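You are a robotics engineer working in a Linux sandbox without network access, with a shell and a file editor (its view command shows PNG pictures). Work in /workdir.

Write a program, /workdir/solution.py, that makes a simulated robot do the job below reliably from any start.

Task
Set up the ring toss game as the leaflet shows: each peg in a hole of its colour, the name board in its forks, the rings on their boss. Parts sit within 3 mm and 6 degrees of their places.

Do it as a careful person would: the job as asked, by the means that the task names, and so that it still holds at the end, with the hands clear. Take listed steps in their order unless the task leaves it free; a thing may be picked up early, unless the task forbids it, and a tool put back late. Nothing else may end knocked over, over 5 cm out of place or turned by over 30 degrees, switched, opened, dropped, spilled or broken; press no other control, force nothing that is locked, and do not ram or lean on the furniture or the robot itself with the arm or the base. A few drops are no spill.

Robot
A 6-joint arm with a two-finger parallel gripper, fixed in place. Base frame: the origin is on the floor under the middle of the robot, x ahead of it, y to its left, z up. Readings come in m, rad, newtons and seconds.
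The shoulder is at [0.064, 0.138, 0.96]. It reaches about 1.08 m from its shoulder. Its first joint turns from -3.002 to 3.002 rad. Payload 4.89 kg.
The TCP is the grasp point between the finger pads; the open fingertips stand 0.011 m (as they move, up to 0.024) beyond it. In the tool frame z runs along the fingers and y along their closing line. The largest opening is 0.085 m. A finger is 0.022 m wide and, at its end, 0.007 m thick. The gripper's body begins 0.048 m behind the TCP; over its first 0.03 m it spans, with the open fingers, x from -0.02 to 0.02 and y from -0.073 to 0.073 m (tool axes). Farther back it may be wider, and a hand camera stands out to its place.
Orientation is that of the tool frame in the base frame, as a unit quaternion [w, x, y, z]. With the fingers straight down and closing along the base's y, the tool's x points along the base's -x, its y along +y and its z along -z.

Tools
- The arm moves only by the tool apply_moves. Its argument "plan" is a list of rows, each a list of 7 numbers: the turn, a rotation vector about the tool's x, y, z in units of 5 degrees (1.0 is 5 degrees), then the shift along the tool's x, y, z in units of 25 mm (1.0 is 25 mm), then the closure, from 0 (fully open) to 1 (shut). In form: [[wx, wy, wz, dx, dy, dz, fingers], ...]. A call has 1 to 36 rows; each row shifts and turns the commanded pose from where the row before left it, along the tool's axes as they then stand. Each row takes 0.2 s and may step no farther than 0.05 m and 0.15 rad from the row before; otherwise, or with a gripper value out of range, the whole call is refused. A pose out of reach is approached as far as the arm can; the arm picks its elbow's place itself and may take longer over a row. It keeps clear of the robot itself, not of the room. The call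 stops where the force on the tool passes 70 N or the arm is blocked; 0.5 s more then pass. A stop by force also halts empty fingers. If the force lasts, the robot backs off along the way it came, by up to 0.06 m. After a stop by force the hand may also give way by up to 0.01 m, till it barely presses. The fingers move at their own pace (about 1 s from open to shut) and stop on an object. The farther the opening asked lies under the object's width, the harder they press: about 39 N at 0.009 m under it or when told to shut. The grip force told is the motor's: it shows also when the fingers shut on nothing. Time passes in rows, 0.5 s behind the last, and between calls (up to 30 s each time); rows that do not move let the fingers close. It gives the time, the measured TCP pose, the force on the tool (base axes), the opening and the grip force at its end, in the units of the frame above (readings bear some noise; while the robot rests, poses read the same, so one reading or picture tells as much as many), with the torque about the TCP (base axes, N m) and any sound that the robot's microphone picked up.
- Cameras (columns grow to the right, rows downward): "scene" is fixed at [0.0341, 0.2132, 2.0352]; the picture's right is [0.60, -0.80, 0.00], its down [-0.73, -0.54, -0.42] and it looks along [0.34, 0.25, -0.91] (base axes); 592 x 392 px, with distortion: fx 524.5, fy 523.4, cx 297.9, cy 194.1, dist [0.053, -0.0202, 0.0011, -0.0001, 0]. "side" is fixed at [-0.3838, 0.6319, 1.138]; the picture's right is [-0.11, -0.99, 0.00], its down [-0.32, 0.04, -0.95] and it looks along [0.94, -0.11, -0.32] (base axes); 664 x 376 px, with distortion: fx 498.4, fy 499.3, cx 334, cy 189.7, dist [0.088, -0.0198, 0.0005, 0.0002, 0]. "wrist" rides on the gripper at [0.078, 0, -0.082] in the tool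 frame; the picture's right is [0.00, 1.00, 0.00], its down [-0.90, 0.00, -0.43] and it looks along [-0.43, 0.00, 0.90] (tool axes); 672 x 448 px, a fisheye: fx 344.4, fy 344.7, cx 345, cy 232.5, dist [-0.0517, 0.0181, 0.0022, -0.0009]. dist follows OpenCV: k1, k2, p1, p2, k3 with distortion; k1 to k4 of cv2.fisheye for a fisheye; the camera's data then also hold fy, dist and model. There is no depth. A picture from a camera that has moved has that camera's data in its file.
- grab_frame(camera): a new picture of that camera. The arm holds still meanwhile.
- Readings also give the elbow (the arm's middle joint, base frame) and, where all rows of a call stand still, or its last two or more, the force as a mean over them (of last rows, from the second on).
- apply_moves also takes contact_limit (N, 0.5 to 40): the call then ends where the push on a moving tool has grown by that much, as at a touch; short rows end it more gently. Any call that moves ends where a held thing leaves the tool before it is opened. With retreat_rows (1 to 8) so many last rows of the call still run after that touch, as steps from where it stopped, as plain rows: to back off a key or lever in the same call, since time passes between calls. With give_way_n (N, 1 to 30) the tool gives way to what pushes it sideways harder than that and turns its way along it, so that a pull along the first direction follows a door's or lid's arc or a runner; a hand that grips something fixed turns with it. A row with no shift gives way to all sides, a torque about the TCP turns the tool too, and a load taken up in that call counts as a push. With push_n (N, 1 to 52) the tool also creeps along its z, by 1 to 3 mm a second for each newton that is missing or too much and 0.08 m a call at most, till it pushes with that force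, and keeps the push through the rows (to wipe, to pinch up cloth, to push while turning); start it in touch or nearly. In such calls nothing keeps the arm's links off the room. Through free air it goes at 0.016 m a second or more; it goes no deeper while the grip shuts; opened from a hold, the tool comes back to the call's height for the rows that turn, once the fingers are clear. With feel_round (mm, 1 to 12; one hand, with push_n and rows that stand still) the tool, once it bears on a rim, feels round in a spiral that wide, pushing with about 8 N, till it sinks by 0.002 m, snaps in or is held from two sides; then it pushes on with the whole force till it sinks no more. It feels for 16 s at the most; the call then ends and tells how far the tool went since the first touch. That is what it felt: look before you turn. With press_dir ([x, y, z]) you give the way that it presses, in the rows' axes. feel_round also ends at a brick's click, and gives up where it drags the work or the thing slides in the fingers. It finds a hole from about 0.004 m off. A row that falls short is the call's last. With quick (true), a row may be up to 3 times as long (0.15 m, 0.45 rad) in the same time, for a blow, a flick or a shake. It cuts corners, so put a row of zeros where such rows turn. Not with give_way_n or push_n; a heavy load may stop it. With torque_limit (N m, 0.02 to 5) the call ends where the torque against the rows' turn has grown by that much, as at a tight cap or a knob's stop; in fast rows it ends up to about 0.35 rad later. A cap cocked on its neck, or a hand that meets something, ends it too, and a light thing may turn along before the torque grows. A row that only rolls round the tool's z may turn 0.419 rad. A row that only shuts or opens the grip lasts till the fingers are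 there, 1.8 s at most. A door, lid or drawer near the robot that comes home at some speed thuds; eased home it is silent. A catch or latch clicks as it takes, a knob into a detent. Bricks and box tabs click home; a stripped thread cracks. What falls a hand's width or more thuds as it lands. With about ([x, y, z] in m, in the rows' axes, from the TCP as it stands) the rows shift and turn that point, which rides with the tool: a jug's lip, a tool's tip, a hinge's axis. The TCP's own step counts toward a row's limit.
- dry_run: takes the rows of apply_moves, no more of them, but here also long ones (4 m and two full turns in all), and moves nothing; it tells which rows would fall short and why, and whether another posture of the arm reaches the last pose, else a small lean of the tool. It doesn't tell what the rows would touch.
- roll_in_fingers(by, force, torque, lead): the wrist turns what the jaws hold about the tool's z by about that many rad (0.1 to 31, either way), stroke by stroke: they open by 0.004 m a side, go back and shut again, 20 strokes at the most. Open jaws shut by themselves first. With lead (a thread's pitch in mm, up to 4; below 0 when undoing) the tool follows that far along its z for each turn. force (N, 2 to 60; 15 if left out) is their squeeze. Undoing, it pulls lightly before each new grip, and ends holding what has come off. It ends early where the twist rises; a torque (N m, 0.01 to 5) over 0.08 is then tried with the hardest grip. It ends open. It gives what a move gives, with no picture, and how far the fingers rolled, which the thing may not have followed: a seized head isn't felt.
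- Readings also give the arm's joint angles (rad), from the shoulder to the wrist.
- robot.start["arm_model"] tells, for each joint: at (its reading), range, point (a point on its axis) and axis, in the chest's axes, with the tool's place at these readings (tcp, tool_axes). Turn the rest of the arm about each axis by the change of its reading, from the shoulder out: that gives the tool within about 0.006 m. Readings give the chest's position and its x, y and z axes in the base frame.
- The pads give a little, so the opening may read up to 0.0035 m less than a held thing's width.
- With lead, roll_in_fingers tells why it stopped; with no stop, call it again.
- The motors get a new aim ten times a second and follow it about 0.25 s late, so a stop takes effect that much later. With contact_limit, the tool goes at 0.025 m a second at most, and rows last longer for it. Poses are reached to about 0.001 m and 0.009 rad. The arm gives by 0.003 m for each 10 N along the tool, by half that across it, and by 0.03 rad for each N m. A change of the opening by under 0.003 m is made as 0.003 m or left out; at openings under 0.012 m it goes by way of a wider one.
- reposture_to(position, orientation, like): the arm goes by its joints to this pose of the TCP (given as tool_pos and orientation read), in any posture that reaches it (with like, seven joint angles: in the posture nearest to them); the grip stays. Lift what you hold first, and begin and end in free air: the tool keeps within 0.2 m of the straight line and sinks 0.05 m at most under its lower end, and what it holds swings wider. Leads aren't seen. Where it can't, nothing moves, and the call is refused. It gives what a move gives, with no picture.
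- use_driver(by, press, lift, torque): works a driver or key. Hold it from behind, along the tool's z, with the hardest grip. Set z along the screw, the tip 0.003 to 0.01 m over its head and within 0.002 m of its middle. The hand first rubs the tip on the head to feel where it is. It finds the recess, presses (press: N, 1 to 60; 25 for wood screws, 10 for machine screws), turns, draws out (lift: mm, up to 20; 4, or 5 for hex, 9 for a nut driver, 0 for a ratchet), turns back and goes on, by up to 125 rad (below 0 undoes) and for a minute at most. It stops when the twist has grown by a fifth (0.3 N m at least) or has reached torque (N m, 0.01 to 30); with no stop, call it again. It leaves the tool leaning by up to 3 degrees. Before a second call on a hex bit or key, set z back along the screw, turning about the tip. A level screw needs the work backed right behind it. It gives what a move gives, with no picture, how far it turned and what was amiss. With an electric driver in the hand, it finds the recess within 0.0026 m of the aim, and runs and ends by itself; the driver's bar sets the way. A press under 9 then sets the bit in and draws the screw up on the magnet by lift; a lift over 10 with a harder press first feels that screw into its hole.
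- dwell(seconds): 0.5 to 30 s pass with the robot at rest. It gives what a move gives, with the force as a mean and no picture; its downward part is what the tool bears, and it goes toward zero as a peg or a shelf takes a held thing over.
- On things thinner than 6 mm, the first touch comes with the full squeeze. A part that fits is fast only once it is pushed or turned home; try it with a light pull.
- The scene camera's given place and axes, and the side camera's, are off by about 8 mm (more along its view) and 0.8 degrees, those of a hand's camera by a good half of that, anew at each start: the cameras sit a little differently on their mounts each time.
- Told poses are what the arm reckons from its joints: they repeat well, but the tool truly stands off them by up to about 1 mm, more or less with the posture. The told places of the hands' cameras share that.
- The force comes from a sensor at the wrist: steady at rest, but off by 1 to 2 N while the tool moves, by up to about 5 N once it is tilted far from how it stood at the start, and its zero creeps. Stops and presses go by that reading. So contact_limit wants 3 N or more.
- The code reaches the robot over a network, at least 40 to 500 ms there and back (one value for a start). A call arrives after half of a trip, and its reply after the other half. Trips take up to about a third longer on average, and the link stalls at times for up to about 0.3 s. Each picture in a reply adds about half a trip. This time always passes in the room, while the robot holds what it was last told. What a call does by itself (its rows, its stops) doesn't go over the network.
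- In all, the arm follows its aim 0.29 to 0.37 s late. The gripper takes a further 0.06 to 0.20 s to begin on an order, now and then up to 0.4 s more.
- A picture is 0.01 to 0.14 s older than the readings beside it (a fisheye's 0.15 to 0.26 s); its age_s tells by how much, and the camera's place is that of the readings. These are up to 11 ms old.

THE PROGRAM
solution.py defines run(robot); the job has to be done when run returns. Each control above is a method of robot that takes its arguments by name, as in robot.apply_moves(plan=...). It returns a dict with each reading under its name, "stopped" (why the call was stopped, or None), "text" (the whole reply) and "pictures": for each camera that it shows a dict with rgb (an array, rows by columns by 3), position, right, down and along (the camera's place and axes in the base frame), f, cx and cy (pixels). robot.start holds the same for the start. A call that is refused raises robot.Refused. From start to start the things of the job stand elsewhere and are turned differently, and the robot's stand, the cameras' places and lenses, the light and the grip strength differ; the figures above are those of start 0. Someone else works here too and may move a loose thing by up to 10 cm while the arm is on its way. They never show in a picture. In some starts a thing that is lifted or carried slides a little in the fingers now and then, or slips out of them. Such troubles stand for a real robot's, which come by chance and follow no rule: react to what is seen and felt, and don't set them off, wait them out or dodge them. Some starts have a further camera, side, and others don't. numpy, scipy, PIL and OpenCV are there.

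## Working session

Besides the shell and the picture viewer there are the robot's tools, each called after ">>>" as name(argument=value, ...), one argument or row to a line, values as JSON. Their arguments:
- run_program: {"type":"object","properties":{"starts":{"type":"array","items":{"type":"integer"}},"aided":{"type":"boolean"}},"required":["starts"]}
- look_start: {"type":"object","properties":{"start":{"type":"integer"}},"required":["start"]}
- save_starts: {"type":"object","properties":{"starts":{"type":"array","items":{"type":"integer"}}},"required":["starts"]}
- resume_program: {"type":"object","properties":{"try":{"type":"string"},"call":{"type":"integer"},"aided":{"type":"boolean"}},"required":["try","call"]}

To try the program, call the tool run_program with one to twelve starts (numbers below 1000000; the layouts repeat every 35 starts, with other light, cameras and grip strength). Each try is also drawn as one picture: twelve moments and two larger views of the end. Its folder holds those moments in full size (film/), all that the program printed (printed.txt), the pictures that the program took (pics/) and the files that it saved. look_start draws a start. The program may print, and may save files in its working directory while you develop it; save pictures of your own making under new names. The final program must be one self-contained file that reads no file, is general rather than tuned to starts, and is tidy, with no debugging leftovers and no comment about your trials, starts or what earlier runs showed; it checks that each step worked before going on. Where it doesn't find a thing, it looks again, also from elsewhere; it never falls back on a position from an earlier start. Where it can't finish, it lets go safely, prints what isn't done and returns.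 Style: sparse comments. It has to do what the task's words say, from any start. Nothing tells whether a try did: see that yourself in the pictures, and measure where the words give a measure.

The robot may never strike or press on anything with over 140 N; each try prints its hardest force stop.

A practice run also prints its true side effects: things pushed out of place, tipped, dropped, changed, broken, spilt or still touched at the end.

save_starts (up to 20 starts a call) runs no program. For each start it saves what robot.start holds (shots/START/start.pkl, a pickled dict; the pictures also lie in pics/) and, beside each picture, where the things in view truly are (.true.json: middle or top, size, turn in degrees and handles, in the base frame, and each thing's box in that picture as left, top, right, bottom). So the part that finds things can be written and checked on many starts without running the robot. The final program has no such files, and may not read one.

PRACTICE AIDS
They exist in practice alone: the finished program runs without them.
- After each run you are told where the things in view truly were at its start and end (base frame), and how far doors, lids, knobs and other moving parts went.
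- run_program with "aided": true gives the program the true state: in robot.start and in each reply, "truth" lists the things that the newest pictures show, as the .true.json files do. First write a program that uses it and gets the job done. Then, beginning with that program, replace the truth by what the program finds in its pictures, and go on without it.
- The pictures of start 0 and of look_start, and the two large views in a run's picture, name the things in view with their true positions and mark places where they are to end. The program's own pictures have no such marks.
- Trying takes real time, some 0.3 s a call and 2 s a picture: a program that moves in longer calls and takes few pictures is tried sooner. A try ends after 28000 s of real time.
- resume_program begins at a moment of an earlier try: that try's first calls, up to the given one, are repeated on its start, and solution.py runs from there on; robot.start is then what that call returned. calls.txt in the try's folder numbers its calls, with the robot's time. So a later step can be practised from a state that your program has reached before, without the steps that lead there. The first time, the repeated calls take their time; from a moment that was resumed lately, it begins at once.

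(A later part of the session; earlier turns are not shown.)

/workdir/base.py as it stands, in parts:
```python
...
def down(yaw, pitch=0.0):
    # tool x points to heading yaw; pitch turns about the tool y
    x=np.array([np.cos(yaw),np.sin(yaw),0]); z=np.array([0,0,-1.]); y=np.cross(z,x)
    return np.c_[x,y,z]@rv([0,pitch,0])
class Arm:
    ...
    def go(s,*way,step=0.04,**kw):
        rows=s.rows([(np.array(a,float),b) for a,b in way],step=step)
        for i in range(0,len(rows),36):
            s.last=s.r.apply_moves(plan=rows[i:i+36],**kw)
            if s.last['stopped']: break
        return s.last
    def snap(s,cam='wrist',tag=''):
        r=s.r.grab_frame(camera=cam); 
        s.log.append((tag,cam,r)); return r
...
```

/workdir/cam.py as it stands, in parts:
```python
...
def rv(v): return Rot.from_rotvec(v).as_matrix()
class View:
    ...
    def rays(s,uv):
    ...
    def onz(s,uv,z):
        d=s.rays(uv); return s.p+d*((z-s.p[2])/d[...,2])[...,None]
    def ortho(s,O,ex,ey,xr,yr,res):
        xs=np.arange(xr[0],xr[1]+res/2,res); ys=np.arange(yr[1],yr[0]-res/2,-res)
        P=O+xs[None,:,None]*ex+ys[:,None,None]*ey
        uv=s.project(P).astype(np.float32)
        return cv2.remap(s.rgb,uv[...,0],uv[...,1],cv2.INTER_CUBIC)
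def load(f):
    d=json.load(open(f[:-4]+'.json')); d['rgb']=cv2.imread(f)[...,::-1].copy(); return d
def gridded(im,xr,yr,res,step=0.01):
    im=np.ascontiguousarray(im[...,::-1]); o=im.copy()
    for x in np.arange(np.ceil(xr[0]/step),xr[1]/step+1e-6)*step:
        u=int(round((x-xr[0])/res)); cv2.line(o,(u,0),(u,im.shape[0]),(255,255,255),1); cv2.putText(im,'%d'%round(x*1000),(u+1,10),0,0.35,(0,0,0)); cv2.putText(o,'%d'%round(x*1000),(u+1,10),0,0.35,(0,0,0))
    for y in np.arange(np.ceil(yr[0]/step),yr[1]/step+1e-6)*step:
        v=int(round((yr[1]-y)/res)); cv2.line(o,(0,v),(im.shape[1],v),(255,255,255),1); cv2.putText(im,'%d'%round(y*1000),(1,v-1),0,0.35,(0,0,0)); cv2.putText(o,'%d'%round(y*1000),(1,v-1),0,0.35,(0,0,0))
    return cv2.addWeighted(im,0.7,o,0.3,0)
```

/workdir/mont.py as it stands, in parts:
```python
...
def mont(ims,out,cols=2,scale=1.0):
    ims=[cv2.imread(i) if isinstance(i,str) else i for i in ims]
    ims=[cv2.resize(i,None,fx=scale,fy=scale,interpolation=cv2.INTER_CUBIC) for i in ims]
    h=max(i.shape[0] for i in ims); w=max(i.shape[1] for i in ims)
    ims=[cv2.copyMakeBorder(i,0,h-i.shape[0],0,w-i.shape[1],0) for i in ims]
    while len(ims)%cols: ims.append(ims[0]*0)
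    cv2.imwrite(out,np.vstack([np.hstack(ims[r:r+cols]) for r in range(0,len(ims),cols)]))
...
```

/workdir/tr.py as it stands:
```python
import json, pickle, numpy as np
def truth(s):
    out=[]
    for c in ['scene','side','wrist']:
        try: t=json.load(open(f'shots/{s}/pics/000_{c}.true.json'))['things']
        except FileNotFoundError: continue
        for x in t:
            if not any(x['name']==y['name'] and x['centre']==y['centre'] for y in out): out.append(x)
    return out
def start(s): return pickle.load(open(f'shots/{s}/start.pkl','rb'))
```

View /workdir/v/a.png

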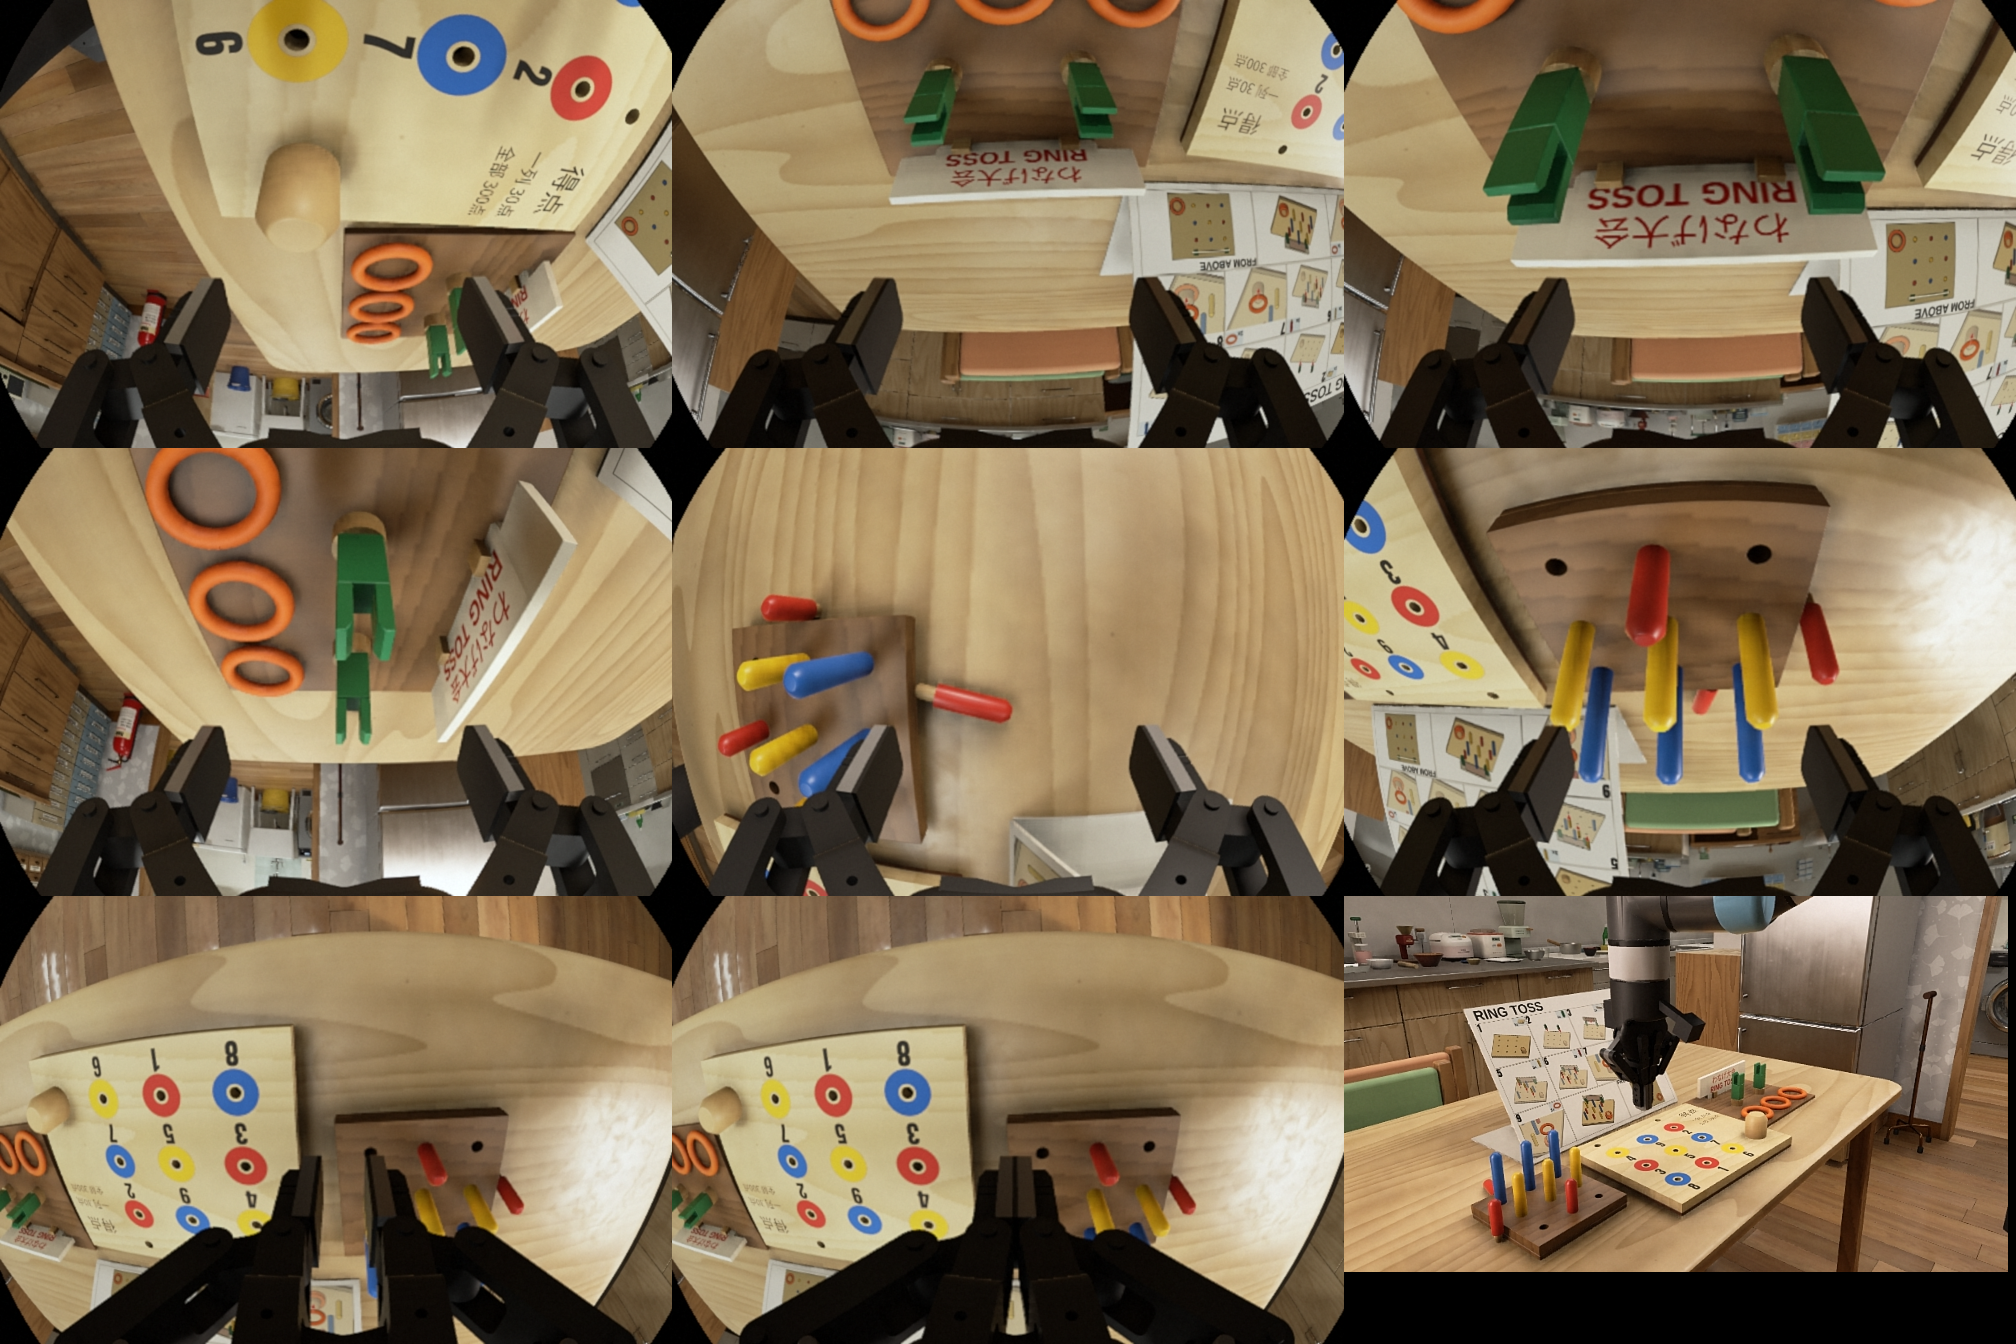

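```bash
cd /workdir; cat > m1.py <<'E'
from cam import *; from mont import mont
m=np.load('m0.npy'); L=lambda n,r='004':View(load(f'runs/{r}_start0/pics/{n:03d}_wrist.png'),m)
Z=np.array([0,0,1.]); ax=lambda d:np.array([np.cos(np.radians(d)),np.sin(np.radians(d)),0])
def G(v,O,ex,ey,xr,yr,res,st=0.01): return gridded(v.ortho(np.array(O),ex,ey,xr,yr,res),xr,yr,res,st)
ex=ax(-45); ey=ax(45)
a=G(L(45),np.array([0.7743,0.3927,0.72])-0.004*ey,ex,Z,(-0.11,0.11),(0,0.08),0.00025)
b=G(L(48),np.array([0.7743,0.3927,0.72])-0.004*ey,ex,Z,(-0.11,0.11),(0,0.08),0.00025)
mont([a,b],'v/x.png',2)
c=G(L(50),np.array([0.686,0.375,0.72])-0.010*ex,ey,Z,(-0.025,0.025),(0,0.09),0.0002)
d=G(L(48),np.array([0.686,0.375,0.72])-0.011*ey,ex,Z,(-0.025,0.025),(0,0.09),0.0002)
p=np.array([0.353,0.847,0.728]); 
e=G(L(58),p,ax(-58),ax(32),(-0.02,0.02),(-0.045,0.045),0.0002)
B=rv([0,0,np.radians(-48.2)]); bo=np.array([0.457,0.528,0.72])+B@[0.121,-0.081,0]
f=G(L(43),bo,B[:,1],Z,(-0.035,0.035),(0,0.09),0.0002)
g=G(L(14,'003'),[0.67,0.288,0.734],ex,ey,(-0.045,0.045),(-0.045,0.045),0.0002)
cv2.imwrite('v/y.png',np.hstack([c,d,e,f,g]))
h=G(L(20,'003'),[0.29,0.75,0.742],ex,ey,(-0.10,0.10),(-0.09,0.09),0.0004,0.02)
i=G(L(14,'003'),[0.721,0.339,0.728],ex,ey,(-0.15,0.15),(-0.13,0.05),0.0004,0.02)
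j=G(L(40),np.array([0.457,0.528,0.743])+B@[-0.034,0.062,0],B[:,0],B[:,1],(-0.0225,0.0225),(-0.0225,0.0225),0.0001,0.005)
cv2.imwrite('v/z.png',np.hstack([h,i,j]))
mont(['v/x.png','v/y.png','v/z.png'],'v/a.png',1)
E
python3 m1.py
```

```text
(no output)
```

View /workdir/v/a.png

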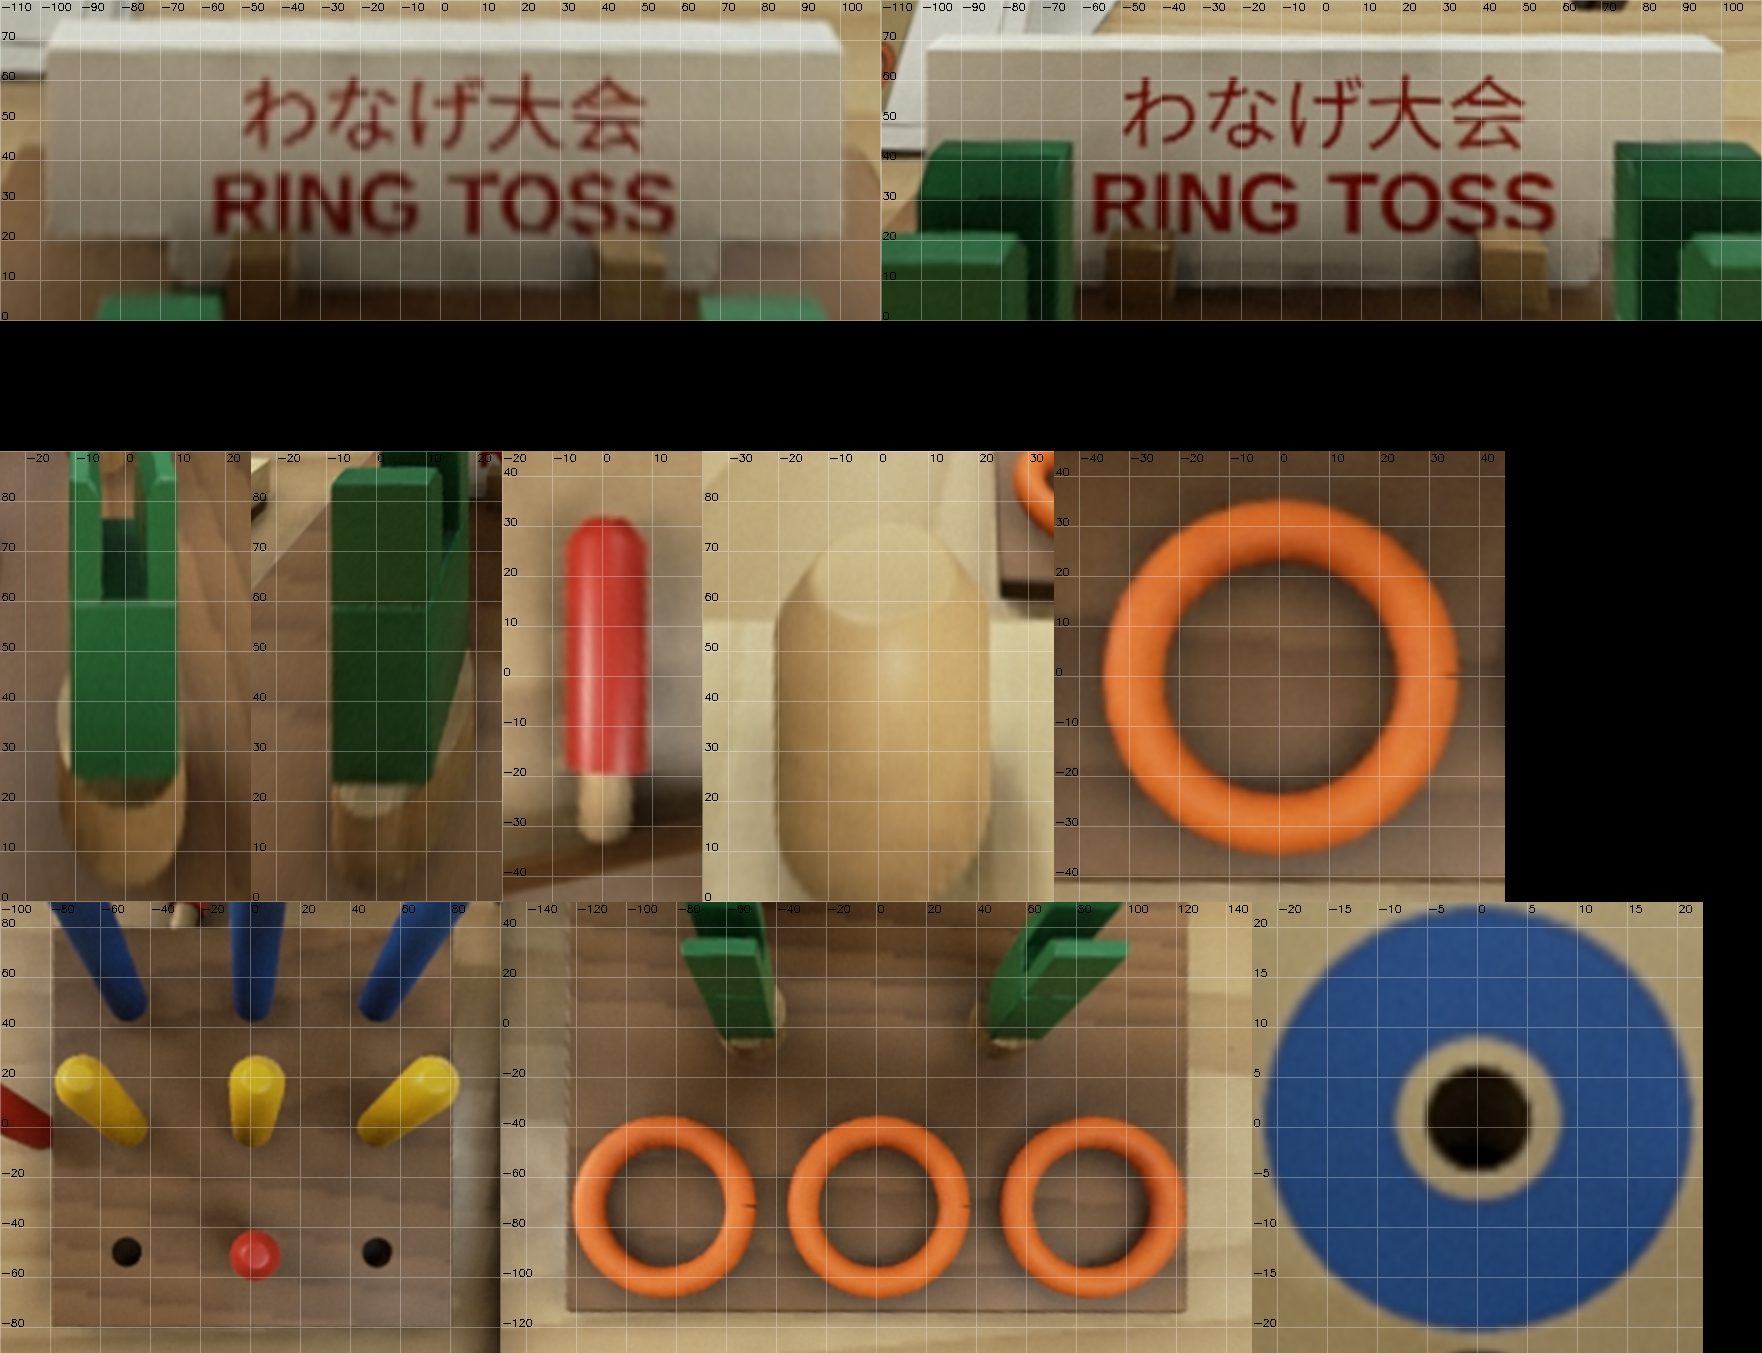

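```bash
cd /workdir; cat > e3.py <<'E'
def run(robot):
    A=Arm(robot)
    a=np.radians(-48.2); B=rv([0,0,a]); c=np.array([0.457,0.528,0.72])
    W=lambda x,y,z: c+B@np.array([x,y,z])
    front=a-np.pi/2; R=down(front); Z=np.array([0,0,1.])
    def st(tag):
        r=A.last; print(tag,np.round((B.T@(A.p-c))*1000,1),r['wrist_force'],r['wrist_torque'],r['gripper_width'],r['finger_force'],r['stopped'],r['time_s'],{k:v for k,v in r.items() if k not in robot.start and k not in ('truth',"joints allow a turn about the tool's z of")})
    def mv(p,R,**kw): A.go((p,R),(p,R),**kw)
    def grip(w):
        A.g=float(np.clip(1-w/0.0855,0,1)); A.last=robot.apply_moves(plan=[[0]*6+[A.g]])
    def tr(n):
        r=robot.grab_frame(camera='wrist'); print('   ',[(x['name'][:6],np.round(B.T@(np.array(x['centre'])-c)*1000,1).tolist(),x['yaw'],x['tilt']) for x in r['truth'] if n in x['name']])
    A.g=1; mv(W(0.1,0.0,0.15),R); st('start')
    for i in range(8):
        A.last=robot.apply_moves(plan=[[0,0,0,0.2/25,0,0,1]]); print(np.round((B.T@(A.p-c))*1000,1),end=' ')
    print()
    for P,h in [((0.1,0.0),0.023),((0.1,-0.17),0),((0.31,-0.0),0.008)][:2]:
        mv(W(*P,0.12),R); mv(W(*P,h+0.035),R); st('above'); A.go((W(*P,h+0.01),R),step=0.002,contact_limit=4); st('touch')
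        A.last=robot.apply_moves(plan=[[0]*6+[1]]*3); st('rest'); mv(W(*P,0.15),R)
    pegs=[(0.3605,0.750),(0.325,0.7853),(0.2897,0.8207)]; holes=[(-0.034,0.062),(0.041,-0.0097),(-0.109,-0.0815)]
    offs=[(0,0),(0.0012,0),(0,0.0025)]
    for k in range(3):
        P=np.array([*pegs[k],0.822]); grip(0.04)
        mv(P+0.1*Z,R); mv(P+0.0*Z+0.03*Z,R); mv(P-0.008*Z,R); st('at peg'); grip(0.0); st('grip'); 
        for d in (0.002,0.005,0.02): mv(P-0.008*Z+d*Z,R); st('pull')
        mv(P+0.11*Z,R); H=W(holes[k][0]+offs[k][0],holes[k][1]+offs[k][1],0.023+0.086)
        mv(H+0.09*Z,R); mv(H+0.005*Z,R); st('over'); tr('blue')
        if k<2:
            A.go((H-0.016*Z,R),step=0.002,contact_limit=6); st('down')
            for f in (8,15,30):
                A.last=robot.apply_moves(plan=[[0]*6+[A.g]]*6,push_n=f); st('push%d'%f)
        else:
            A.last=robot.apply_moves(plan=[[0]*6+[A.g]]*6,push_n=20,feel_round=4); st('feel'); print(A.last['text'][:300])
        grip(0.04); st('open'); mv(H+0.09*Z,R); tr('blue')
    tr('ring toss')
    R2=down(np.radians(-45))
    P=np.array([0.6113,0.3467,0.734]); grip(0.085); mv(P+0.2*Z,R2); mv(P+0.014*Z,R2); st('ring')
    for w in (0.075,0.069,0.066,0.062,0.055,0.0):
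        grip(w); st('grip %.3f'%w); A.snap()
    grip(0.085); mv(P+0.2*Z,R2)
E
cat base.py e3.py > solution.py
```

```text
(no output)
```

>>> run_program(
  starts=[0],
  aided=true,
)

```text
start 0: the program ran to its end; ended at 152 s after 91 calls; force stops 1, the hardest at 199 N; side effects: none; picture: runs/005_start0/film.png
truly, at the start (base frame, m): ring toss board middle [0.457, 0.528, 0.754], turned -48.0 degrees; yellow peg middle [0.325, 0.714, 0.768], turned -45.0 degrees; blue peg middle [0.36, 0.75, 0.775], turned -45.0 degrees; red peg middle [0.353, 0.847, 0.728], turned 122.0 degrees; red peg middle [0.254, 0.714, 0.76], turned -45.0 degrees; yellow peg middle [0.29, 0.75, 0.768], turned -45.0 degrees; blue peg middle [0.325, 0.785, 0.775], turned -45.0 degrees; blue peg middle [0.29, 0.82, 0.775], turned -45.0 degrees; red peg middle [0.227, 0.812, 0.752], turned -125.0 degrees; yellow peg middle [0.254, 0.785, 0.768], turned -45.0 degrees; green fork post middle [0.686, 0.375, 0.766], turned -45.0 degrees; green fork post middle [0.757, 0.304, 0.766], turned -45.0 degrees; name board middle [0.774, 0.393, 0.758], turned -45.0 degrees; orange ring middle [0.611, 0.347, 0.734], turned -45.0 degrees; orange ring middle [0.67, 0.288, 0.734], turned -45.0 degrees; orange ring middle [0.728, 0.229, 0.734], turned -45.0 degrees
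truly, at the end (base frame, m): ring toss board middle [0.415, 0.493, 0.754], turned -48.0 degrees; yellow peg middle [0.325, 0.714, 0.768], turned -45.0 degrees; blue peg middle [0.48, 0.594, 0.791], turned -38.0 degrees; red peg middle [0.353, 0.847, 0.728], turned 122.0 degrees; red peg middle [0.254, 0.714, 0.76], turned -45.0 degrees; yellow peg middle [0.29, 0.75, 0.768], turned -45.0 degrees; blue peg middle [0.478, 0.491, 0.791], turned -44.0 degrees; blue peg middle [0.325, 0.557, 0.791], turned -36.0 degrees; red peg middle [0.227, 0.812, 0.752], turned -125.0 degrees; yellow peg middle [0.254, 0.785, 0.768], turned -45.0 degrees; green fork post middle [0.686, 0.375, 0.766], turned -45.0 degrees; green fork post middle [0.757, 0.304, 0.766], turned -45.0 degrees; name board middle [0.774, 0.393, 0.758], turned -45.0 degrees; orange ring middle [0.608, 0.344, 0.734], turned -45.0 degrees; orange ring middle [0.67, 0.288, 0.734], turned -45.0 degrees; orange ring middle [0.728, 0.229, 0.734], turned -45.0 degrees
-0.4] [-0.03, 0.16, 0.0] 0.016 38.8 None 100.5 {'stops so far': '1, the hardest at 199 N'}
pull [-329.9   70.2  114. ] [0.0, 0.2, -0.9] [-0.03, 0.01, 0.0] 0.016 38.6 None 101.7 {'stops so far': '1, the hardest at 199 N'}
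over [-109.2  -79.5  114.1] [0.8, 0.2, 0.2] [-0.03, 0.11, 0.01] 0.016 38.9 None 107.5 {'stops so far': '1, the hardest at 199 N'}
    [('blue p', [-33.9, 61.1, 71.0], -38.0, 0), ('blue p', [41.6, -9.0, 71.0], -44.0, 0), ('blue p', [-109.5, -80.5, 75.0], -45.0, 0)]
feel [-109.8  -79.7  108.6] [2.0, -1.9, 9.4] [-0.1, 0.07, 0.01] 0.0157 38.6 None 125.5 {'mean force': [0.7, -0.11, 8.04], 'the tool went since the first touch': [-0.0007, 0.0002, -0.0011], 'stops so far': '1, the hardest at 199 N'}
time_s: 125.5
tool_pos: [0.3244, 0.5567, 0.8286]
orientation: [0.003, -0.346, 0.938, -0.002]
wrist_force: [2.0, -1.9, 9.4]
mean force: [0.7, -0.11, 8.04]
wrist_torque: [-0.1, 0.07, 0.01]
gripper_width: 0.0157
finger_force: 38.6
joint angles: [0.911, 0.511, 0.0, 1.784, 2.299, 1.576, 0.202]
elbow: [0.
open [-109.8  -79.8  108.6] [0.8, -0.3, 0.6] [0.06, 0.1, 0.0] 0.04 0.1 None 127.3 {'mean force': [0.83, -0.16, 0.71], 'stops so far': '1, the hardest at 199 N'}
    [('blue p', [-33.9, 61.1, 71.0], -38.0, 0), ('blue p', [41.6, -9.0, 71.0], -44.0, 0), ('blue p', [-109.6, -79.1, 71.0], -36.0, 0)]
    [('ring t', [-1.9, -54.6, 34.0], -48.0, 0)]
ring [237.8  -5.4  27.5] [0.1, 0.3, 0.7] [-0.04, 0.03, 0.01] 0.0848 0.0 None 137.0 {'stops so far': '1, the hardest at 199 N'}
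grip 0.075 [237.8  -5.4  27.6] [0.4, -0.2, 1.0] [0.03, 0.07, 0.01] 0.0749 0.1 None 138.5 {'mean force': [0.34, -0.04, 0.81], 'stops so far': '1, the hardest at 199 N'}
grip 0.069 [237.8  -5.4  27.6] [0.5, -0.2, 0.9] [0.04, 0.08, 0.01] 0.0688 0.1 None 140.1 {'mean force': [0.39, -0.19, 0.83], 'stops so far': '1, the hardest at 199 N'}
grip 0.066 [237.8  -5.4  27.7] [0.6, -0.1, 1.1] [0.01, 0.09, 0.02] 0.0675 17.9 None 142.2 {'mean force': [0.39, -0.19, 1.06], 'stops so far': '1, the hardest at 199 N'}
grip 0.062 [237.8  -5.4  27.8] [0.3, -0.2, 0.7] [0.04, 0.06, 0.01] 0.0675 23.2 None 144.2 {'mean force': [0.39, -0.18, 0.94], 'stops so far': '1, the hardest at 199 N'}
grip 0.055 [237.8  -5.4  27.8] [0.5, -0.2, 0.9] [0.04, 0.08, 0.01] 0.0675 37.7 None 146.2 {'mean force': [0.37, -0.17, 0.93], 'stops so far': '1, the hardest at 199 N'}
grip 0.000 [237.8  -5.4  27.8] [0.1, -0.3, 1.2] [0.05, 0.03, 0.01] 0.0675 37.8 None 147.6 {'mean force': [0.4, -0.11, 1.0], 'stops so far': '1, the hardest at 199 N'}
```

```bash
cd /workdir; sed "s/'stops so far': '1, the hardest at 199 N'/S/; s/'mean force'/mf/" runs/005_start0/printed.txt | cut -c1-260 | head -42
```

```text
start [100.   -0.4 149.4] [0.4, 0.3, 0.3] [-0.02, 0.05, 0.01] 0.0 29.9 None 3.0 {}
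[100.4  -0.4 149.6] [100.4  -0.4 149.6] [100.4  -0.4 149.6] [100.4  -0.4 149.6] [100.3  -1.5 149.4] [100.4  -1.6 149.5] [100.3  -1.7 149.5] [100.3  -1.7 149.5] 
above [100.7  -0.7  57.8] [0.8, 1.0, 1.6] [-0.14, 0.12, 0.0] 0.0 29.2 None 14.2 {}
touch [99.3 -0.7 48. ] [0.7, 0.1, 0.9] [0.01, 0.09, 0.01] 0.0 29.7 stopped in row 8: the force on the tool changed by as much as was asked; the commanded pose now lies on the row's line, as far along as the tool got 16.4 {'stopped in row 8': "the force on the 
rest [99.3 -0.7 48. ] [0.4, 0.1, 0.5] [0.0, 0.06, 0.02] 0.0 30.4 None 17.9 {mf: [0.48, 0.1, 0.72]}
above [ 100.2 -169.8   47.9] [0.5, -0.8, 0.9] [0.13, 0.09, 0.0] 0.0 0.0 stopped in row 4: the force on the tool passed its limit at 199 N (the readings are from after the stop); the commanded pose is now the measured one 23.2 {S, 'stopped in row 4': 'the force
touch [ 100.3 -169.1   47.9] [1.0, -0.2, 0.3] [0.05, 0.14, 0.0] 0.0 0.1 stopped in row 2: the force on the tool changed by as much as was asked; the commanded pose now lies on the row's line, as far along as the tool got 24.4 {S, 'stopped in row 2': "the force
rest [ 100.3 -169.1   47.9] [0.8, 0.0, -0.1] [0.02, 0.12, 0.01] 0.0 0.0 None 25.9 {mf: [0.84, -0.24, 0.08], S}
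at peg [-230.4   76.    94. ] [0.4, 0.6, 0.9] [-0.07, 0.05, 0.01] 0.04 0.0 None 35.6 {S}
grip [-230.2   76.    94.1] [0.4, 0.6, 0.8] [-0.08, 0.05, 0.02] 0.016 38.6 None 37.2 {mf: [0.42, 0.56, 0.75], S}
pull [-229.3   76.    96.1] [0.5, 0.5, 0.7] [-0.06, 0.07, 0.0] 0.016 38.2 None 38.5 {S}
pull [-230.6   75.9   99.1] [-0.1, -0.1, 0.2] [0.01, -0.01, 0.0] 0.016 38.4 None 39.8 {S}
pull [-229.3   76.   113.7] [1.1, 0.5, -0.9] [-0.06, 0.16, -0.01] 0.016 38.6 None 41.0 {S}
over [-34.   61.8 114.3] [1.0, 0.6, 0.3] [-0.08, 0.15, 0.02] 0.016 39.2 None 46.5 {S}
    [('blue p', [-33.9, 61.1, 76.0], -44.0, 0), ('blue p', [-279.6, 72.9, 55.0], -45.0, 0), ('blue p', [-329.0, 70.1, 55.0], -45.0, 0)]
down [-33.9  62.  109.4] [0.6, 0.6, 1.3] [-0.04, 0.07, 0.01] 0.016 38.9 stopped in row 6: the force on the tool changed by as much as was asked; the commanded pose now lies on the row's line, as far along as the tool got 48.8 {S, 'stopped in row 6': "the force
push8 [-33.9  62.2 109.4] [-0.7, -0.6, 7.2] [-0.09, 0.1, 0.01] 0.016 39.3 None 50.9 {mf: [-0.34, -0.52, 6.87], S}
push15 [-34.   62.6 109.4] [-1.5, -1.3, 15.1] [-0.17, 0.15, 0.01] 0.016 38.6 None 53.0 {mf: [-1.18, -1.46, 13.96], S}
push30 [-33.7  63.6 106.3] [0.0, -0.7, 24.6] [-0.07, -0.04, 0.02] 0.0157 39.1 None 55.0 {mf: [-0.46, -1.04, 24.51], S}
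open [-33.7  63.8 105.9] [0.5, 0.1, 0.7] [0.0, 0.08, 0.02] 0.0403 0.0 None 56.9 {mf: [0.34, 0.12, 1.15], S}
    [('blue p', [-34.0, 62.5, 71.0], -38.0, 1), ('blue p', [-279.6, 72.9, 55.0], -45.0, 0), ('blue p', [-329.0, 70.1, 55.0], -45.0, 0)]
at peg [-280.    73.2   94.4] [0.6, 0.6, 1.0] [-0.08, 0.1, 0.02] 0.0403 0.0 None 65.1 {S}
grip [-280.    73.2   94.5] [0.7, 0.8, 1.3] [-0.13, 0.08, 0.02] 0.016 39.3 None 66.9 {mf: [0.61, 0.65, 1.15], S}
pull [-280.    73.2   95.6] [0.9, -0.3, 0.2] [0.05, 0.12, 0.02] 0.016 39.2 None 68.2 {S}
pull [-280.1   73.2   99.9] [0.8, 0.4, 0.2] [-0.06, 0.12, 0.0] 0.016 38.4 None 69.4 {S}
pull [-279.2   73.2  114.1] [1.6, 0.5, -0.5] [-0.07, 0.23, 0.0] 0.016 38.8 None 70.7 {S}
over [ 41.9  -9.1 114.6] [0.5, 0.2, 0.2] [-0.03, 0.07, 0.02] 0.016 38.2 None 76.9 {S}
    [('blue p', [-33.9, 61.1, 71.0], -38.0, 1), ('blue p', [41.6, -9.0, 75.0], -44.0, 0), ('blue p', [-329.0, 70.1, 55.0], -45.0, 0)]
down [ 41.8  -9.3 110.4] [0.9, 0.1, 2.0] [0.0, 0.12, 0.01] 0.016 39.0 stopped in row 5: the force on the tool changed by as much as was asked; the commanded pose now lies on the row's line, as far along as the tool got 78.9 {S, 'stopped in row 5': "the force o
push8 [ 41.9  -9.3 110.4] [0.2, -1.0, 8.2] [-0.03, 0.24, 0.01] 0.016 38.9 None 81.0 {mf: [0.09, -0.72, 7.33], S}
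push15 [ 41.9  -8.9 110.4] [-0.9, -1.5, 15.0] [-0.11, 0.24, 0.01] 0.016 38.6 None 83.1 {mf: [-0.82, -1.47, 13.74], S}
push30 [ 41.9  -7.4 108.4] [-0.5, 0.0, 26.3] [-0.11, 0.07, 0.01] 0.016 38.5 None 85.2 {mf: [-0.64, -0.69, 25.56], S}
open [ 41.9  -7.4 108.4] [0.4, 0.5, 0.2] [-0.07, 0.06, 0.01] 0.0403 0.0 None 87.4 {mf: [0.33, 0.43, 0.4], S}
    [('blue p', [-33.9, 61.1, 71.0], -38.0, 0), ('blue p', [41.0, -11.2, 71.0], -44.0, 2), ('blue p', [-329.0, 70.1, 55.0], -45.0, 0)]
at peg [-329.5   70.7   94.2] [1.1, 0.4, 1.2] [-0.05, 0.16, 0.01] 0.0403 0.0 None 96.3 {S}
grip [-329.5   70.7   94.3] [1.2, 0.6, 1.5] [-0.08, 0.15, 0.0] 0.016 38.8 None 97.9 {mf: [1.16, 0.38, 1.32], S}
pull [-330.    69.8   96.6] [1.2, 0.4, 0.6] [0.02, 0.11, 0.01] 0.016 39.0 None 99.2 {S}
pull [-329.8   71.1   98.3] [1.1, 0.2, -0.4] [-0.03, 0.16, 0.0] 0.016 38.8 None 100.5 {S}
pull [-329.9   70.2  114. ] [0.0, 0.2, -0.9] [-0.03, 0.01, 0.0] 0.016 38.6 None 101.7 {S}
over [-109.2  -79.5  114.1] [0.8, 0.2, 0.2] [-0.03, 0.11, 0.01] 0.016 38.9 None 107.5 {S}
    [('blue p', [-33.9, 61.1, 71.0], -38.0, 0), ('blue p', [41.6, -9.0, 71.0], -44.0, 0), ('blue p', [-109.5, -80.5, 75.0], -45.0, 0)]
feel [-109.8  -79.7  108.6] [2.0, -1.9, 9.4] [-0.1, 0.07, 0.01] 0.0157 38.6 None 125.5 {mf: [0.7, -0.11, 8.04], 'the tool went since the first touch': [-0.0007, 0.0002, -0.0011], S}
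```

View /workdir/runs/005_start0/film.png

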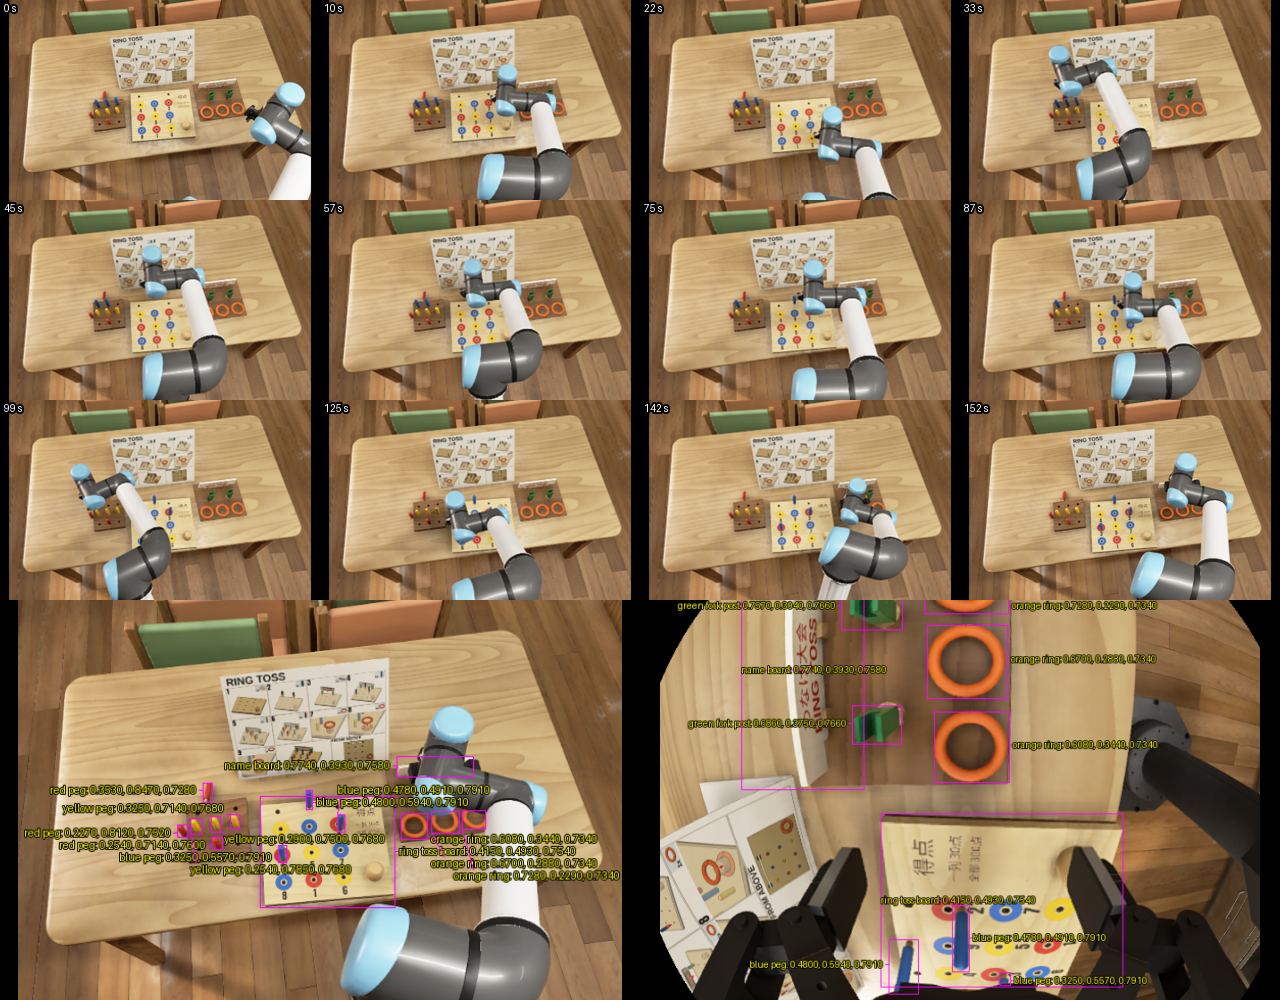

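```bash
cd /workdir; cat > m2.py <<'E'
from cam import *; from mont import mont
m=np.load('m0.npy'); L=lambda n,r='004',c='wrist':View(load(f'runs/{r}_start0/pics/{n:03d}_{c}.png'),m if c=='wrist' else None)
def tool(v):
    s,c=0.4314,0.9022
    Rc=np.array([[0,1,0],[-c,0,-s],[-s,0,c]]).T
    R=v.R0@Rc.T; return v.p0-R@[0.078,0,-0.082],R
def G(v,O,ex,ey,xr,yr,res,st=0.01,g=1): 
    im=v.ortho(np.array(O),ex,ey,xr,yr,res); im=(255*(im/255.)**g).astype(np.uint8); return gridded(im,xr,yr,res,st)
o=[]
for n in (65,69,74):
    v=L(n); p,R=tool(v); o.append(G(v,p+0.011*R[:,0],R[:,1],R[:,2],(-0.0,0.085),(-0.07,0.035),0.00025,g=0.45))
print(p,R)
v=L(77,c='side'); 
ex=np.cross(p-v.p,[0,0,1]); ex/=np.linalg.norm(ex); print(ex@R)
o.append(G(v,p,ex,np.array([0,0,1.]),(-0.14,0.14),(-0.04,0.275),0.00075,0.02,0.6))
cv2.imwrite('v/x.png',np.hstack([i[:420] for i in o]))
# leaflet corners
def tri(obs):
    A=np.zeros((3,3)); b=np.zeros(3)
    for v,uv in obs:
        d=v.rays(np.array([uv],float))[0]; M=np.eye(3)-np.outer(d,d); A+=M; b+=M@v.p
    return np.linalg.solve(A,b)
sc,sd=L(0,c='scene'),L(0,c='side')
B=rv([0,0,np.radians(-45)]); c=np.array([0.457,0.528,0.72])
for a,b in [((495,189),(300,283)),((908,143),(714,226)),((908,398),(833,514)),((545,441),(474,669))]:
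    print(np.round(B.T@(tri([(sc,np.array(a)/2.5-0.3),(sd,np.array(b)/2.5-0.3)])-c),3))
print(B.T@(sd.onz(np.array([[319,608]])/2.5,0.72)[0]-c))
v=L(7,'003'); print((v.onz(np.array([[320,820-627],[829,822-627]])/1.4,0.722)-c)@B)
v=L(58); print((v.onz(np.array([[1013-672,818-448],[1142-672,810-448]]),0.722)-c)@B)
mont(['v/x.png',np.hstack([cv2.imread(f'shots/{s}/pics/000_side.png') for s in (1,15)])],'v/a.png',1)
E
python3 m2.py; python3 -c "
from tr import *
print([s for s in range(35) if 'side' not in start(s)['pictures']])
for s in (1,5,9): 
    d=start(s); print(d['joint angles'],d['orientation'],{k:v for k,v in d['pictures']['wrist'].items() if k in ('f','cx','cy','dist')}, d['pictures']['wrist']['rgb'].shape)
"
```

```text
[0.24842264 0.60943325 0.92082018] [[-7.45553979e-01 -6.66471565e-01  2.06617895e-03]
 [-6.66498296e-01  7.45525292e-01 -1.87332911e-03]
 [-2.91868079e-04 -2.77357636e-03 -1.00003151e+00]]
[ 0.69255525 -0.72138613  0.00179877]
[-0.208  0.324  0.259]
[0.209 0.323 0.258]
[ 0.208  0.173 -0.001]
[-0.205  0.17   0.005]
[-0.21085917  0.36360433  0.        ]
[[ 0.2120411   0.18247613  0.002     ]
 [-0.21389004  0.18372658  0.002     ]]
[[-0.20903449  0.18441778  0.002     ]
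 [-0.21051989  0.28442013  0.002     ]]
[]
[1.119, 0.312, 0.0, 1.494, 1.805, 1.571, 1.119] [0.0, 0.0, 1.0, 0.0] {'f': 344.4, 'cx': 345.0, 'cy': 232.5, 'dist': array([-0.0517,  0.0181,  0.0022, -0.0009])} (448, 672, 3)
[0.298, -0.101, 0.0, 2.058, 1.955, 1.571, 0.3] [-0.001, 0.001, 1.0, 0.0] {'f': 344.4, 'cx': 345.0, 'cy': 232.5, 'dist': array([-0.0517,  0.0181,  0.0022, -0.0009])} (448, 672, 3)
[0.093, 0.033, 0.0, 1.857, 1.89, 1.571, 0.091] [0.0, 0.0, 1.0, 0.0] {'f': 344.4, 'cx': 345.0, 'cy': 232.5, 'dist': array([-0.0517,  0.0181,  0.0022, -0.0009])} (448, 672, 3)
```

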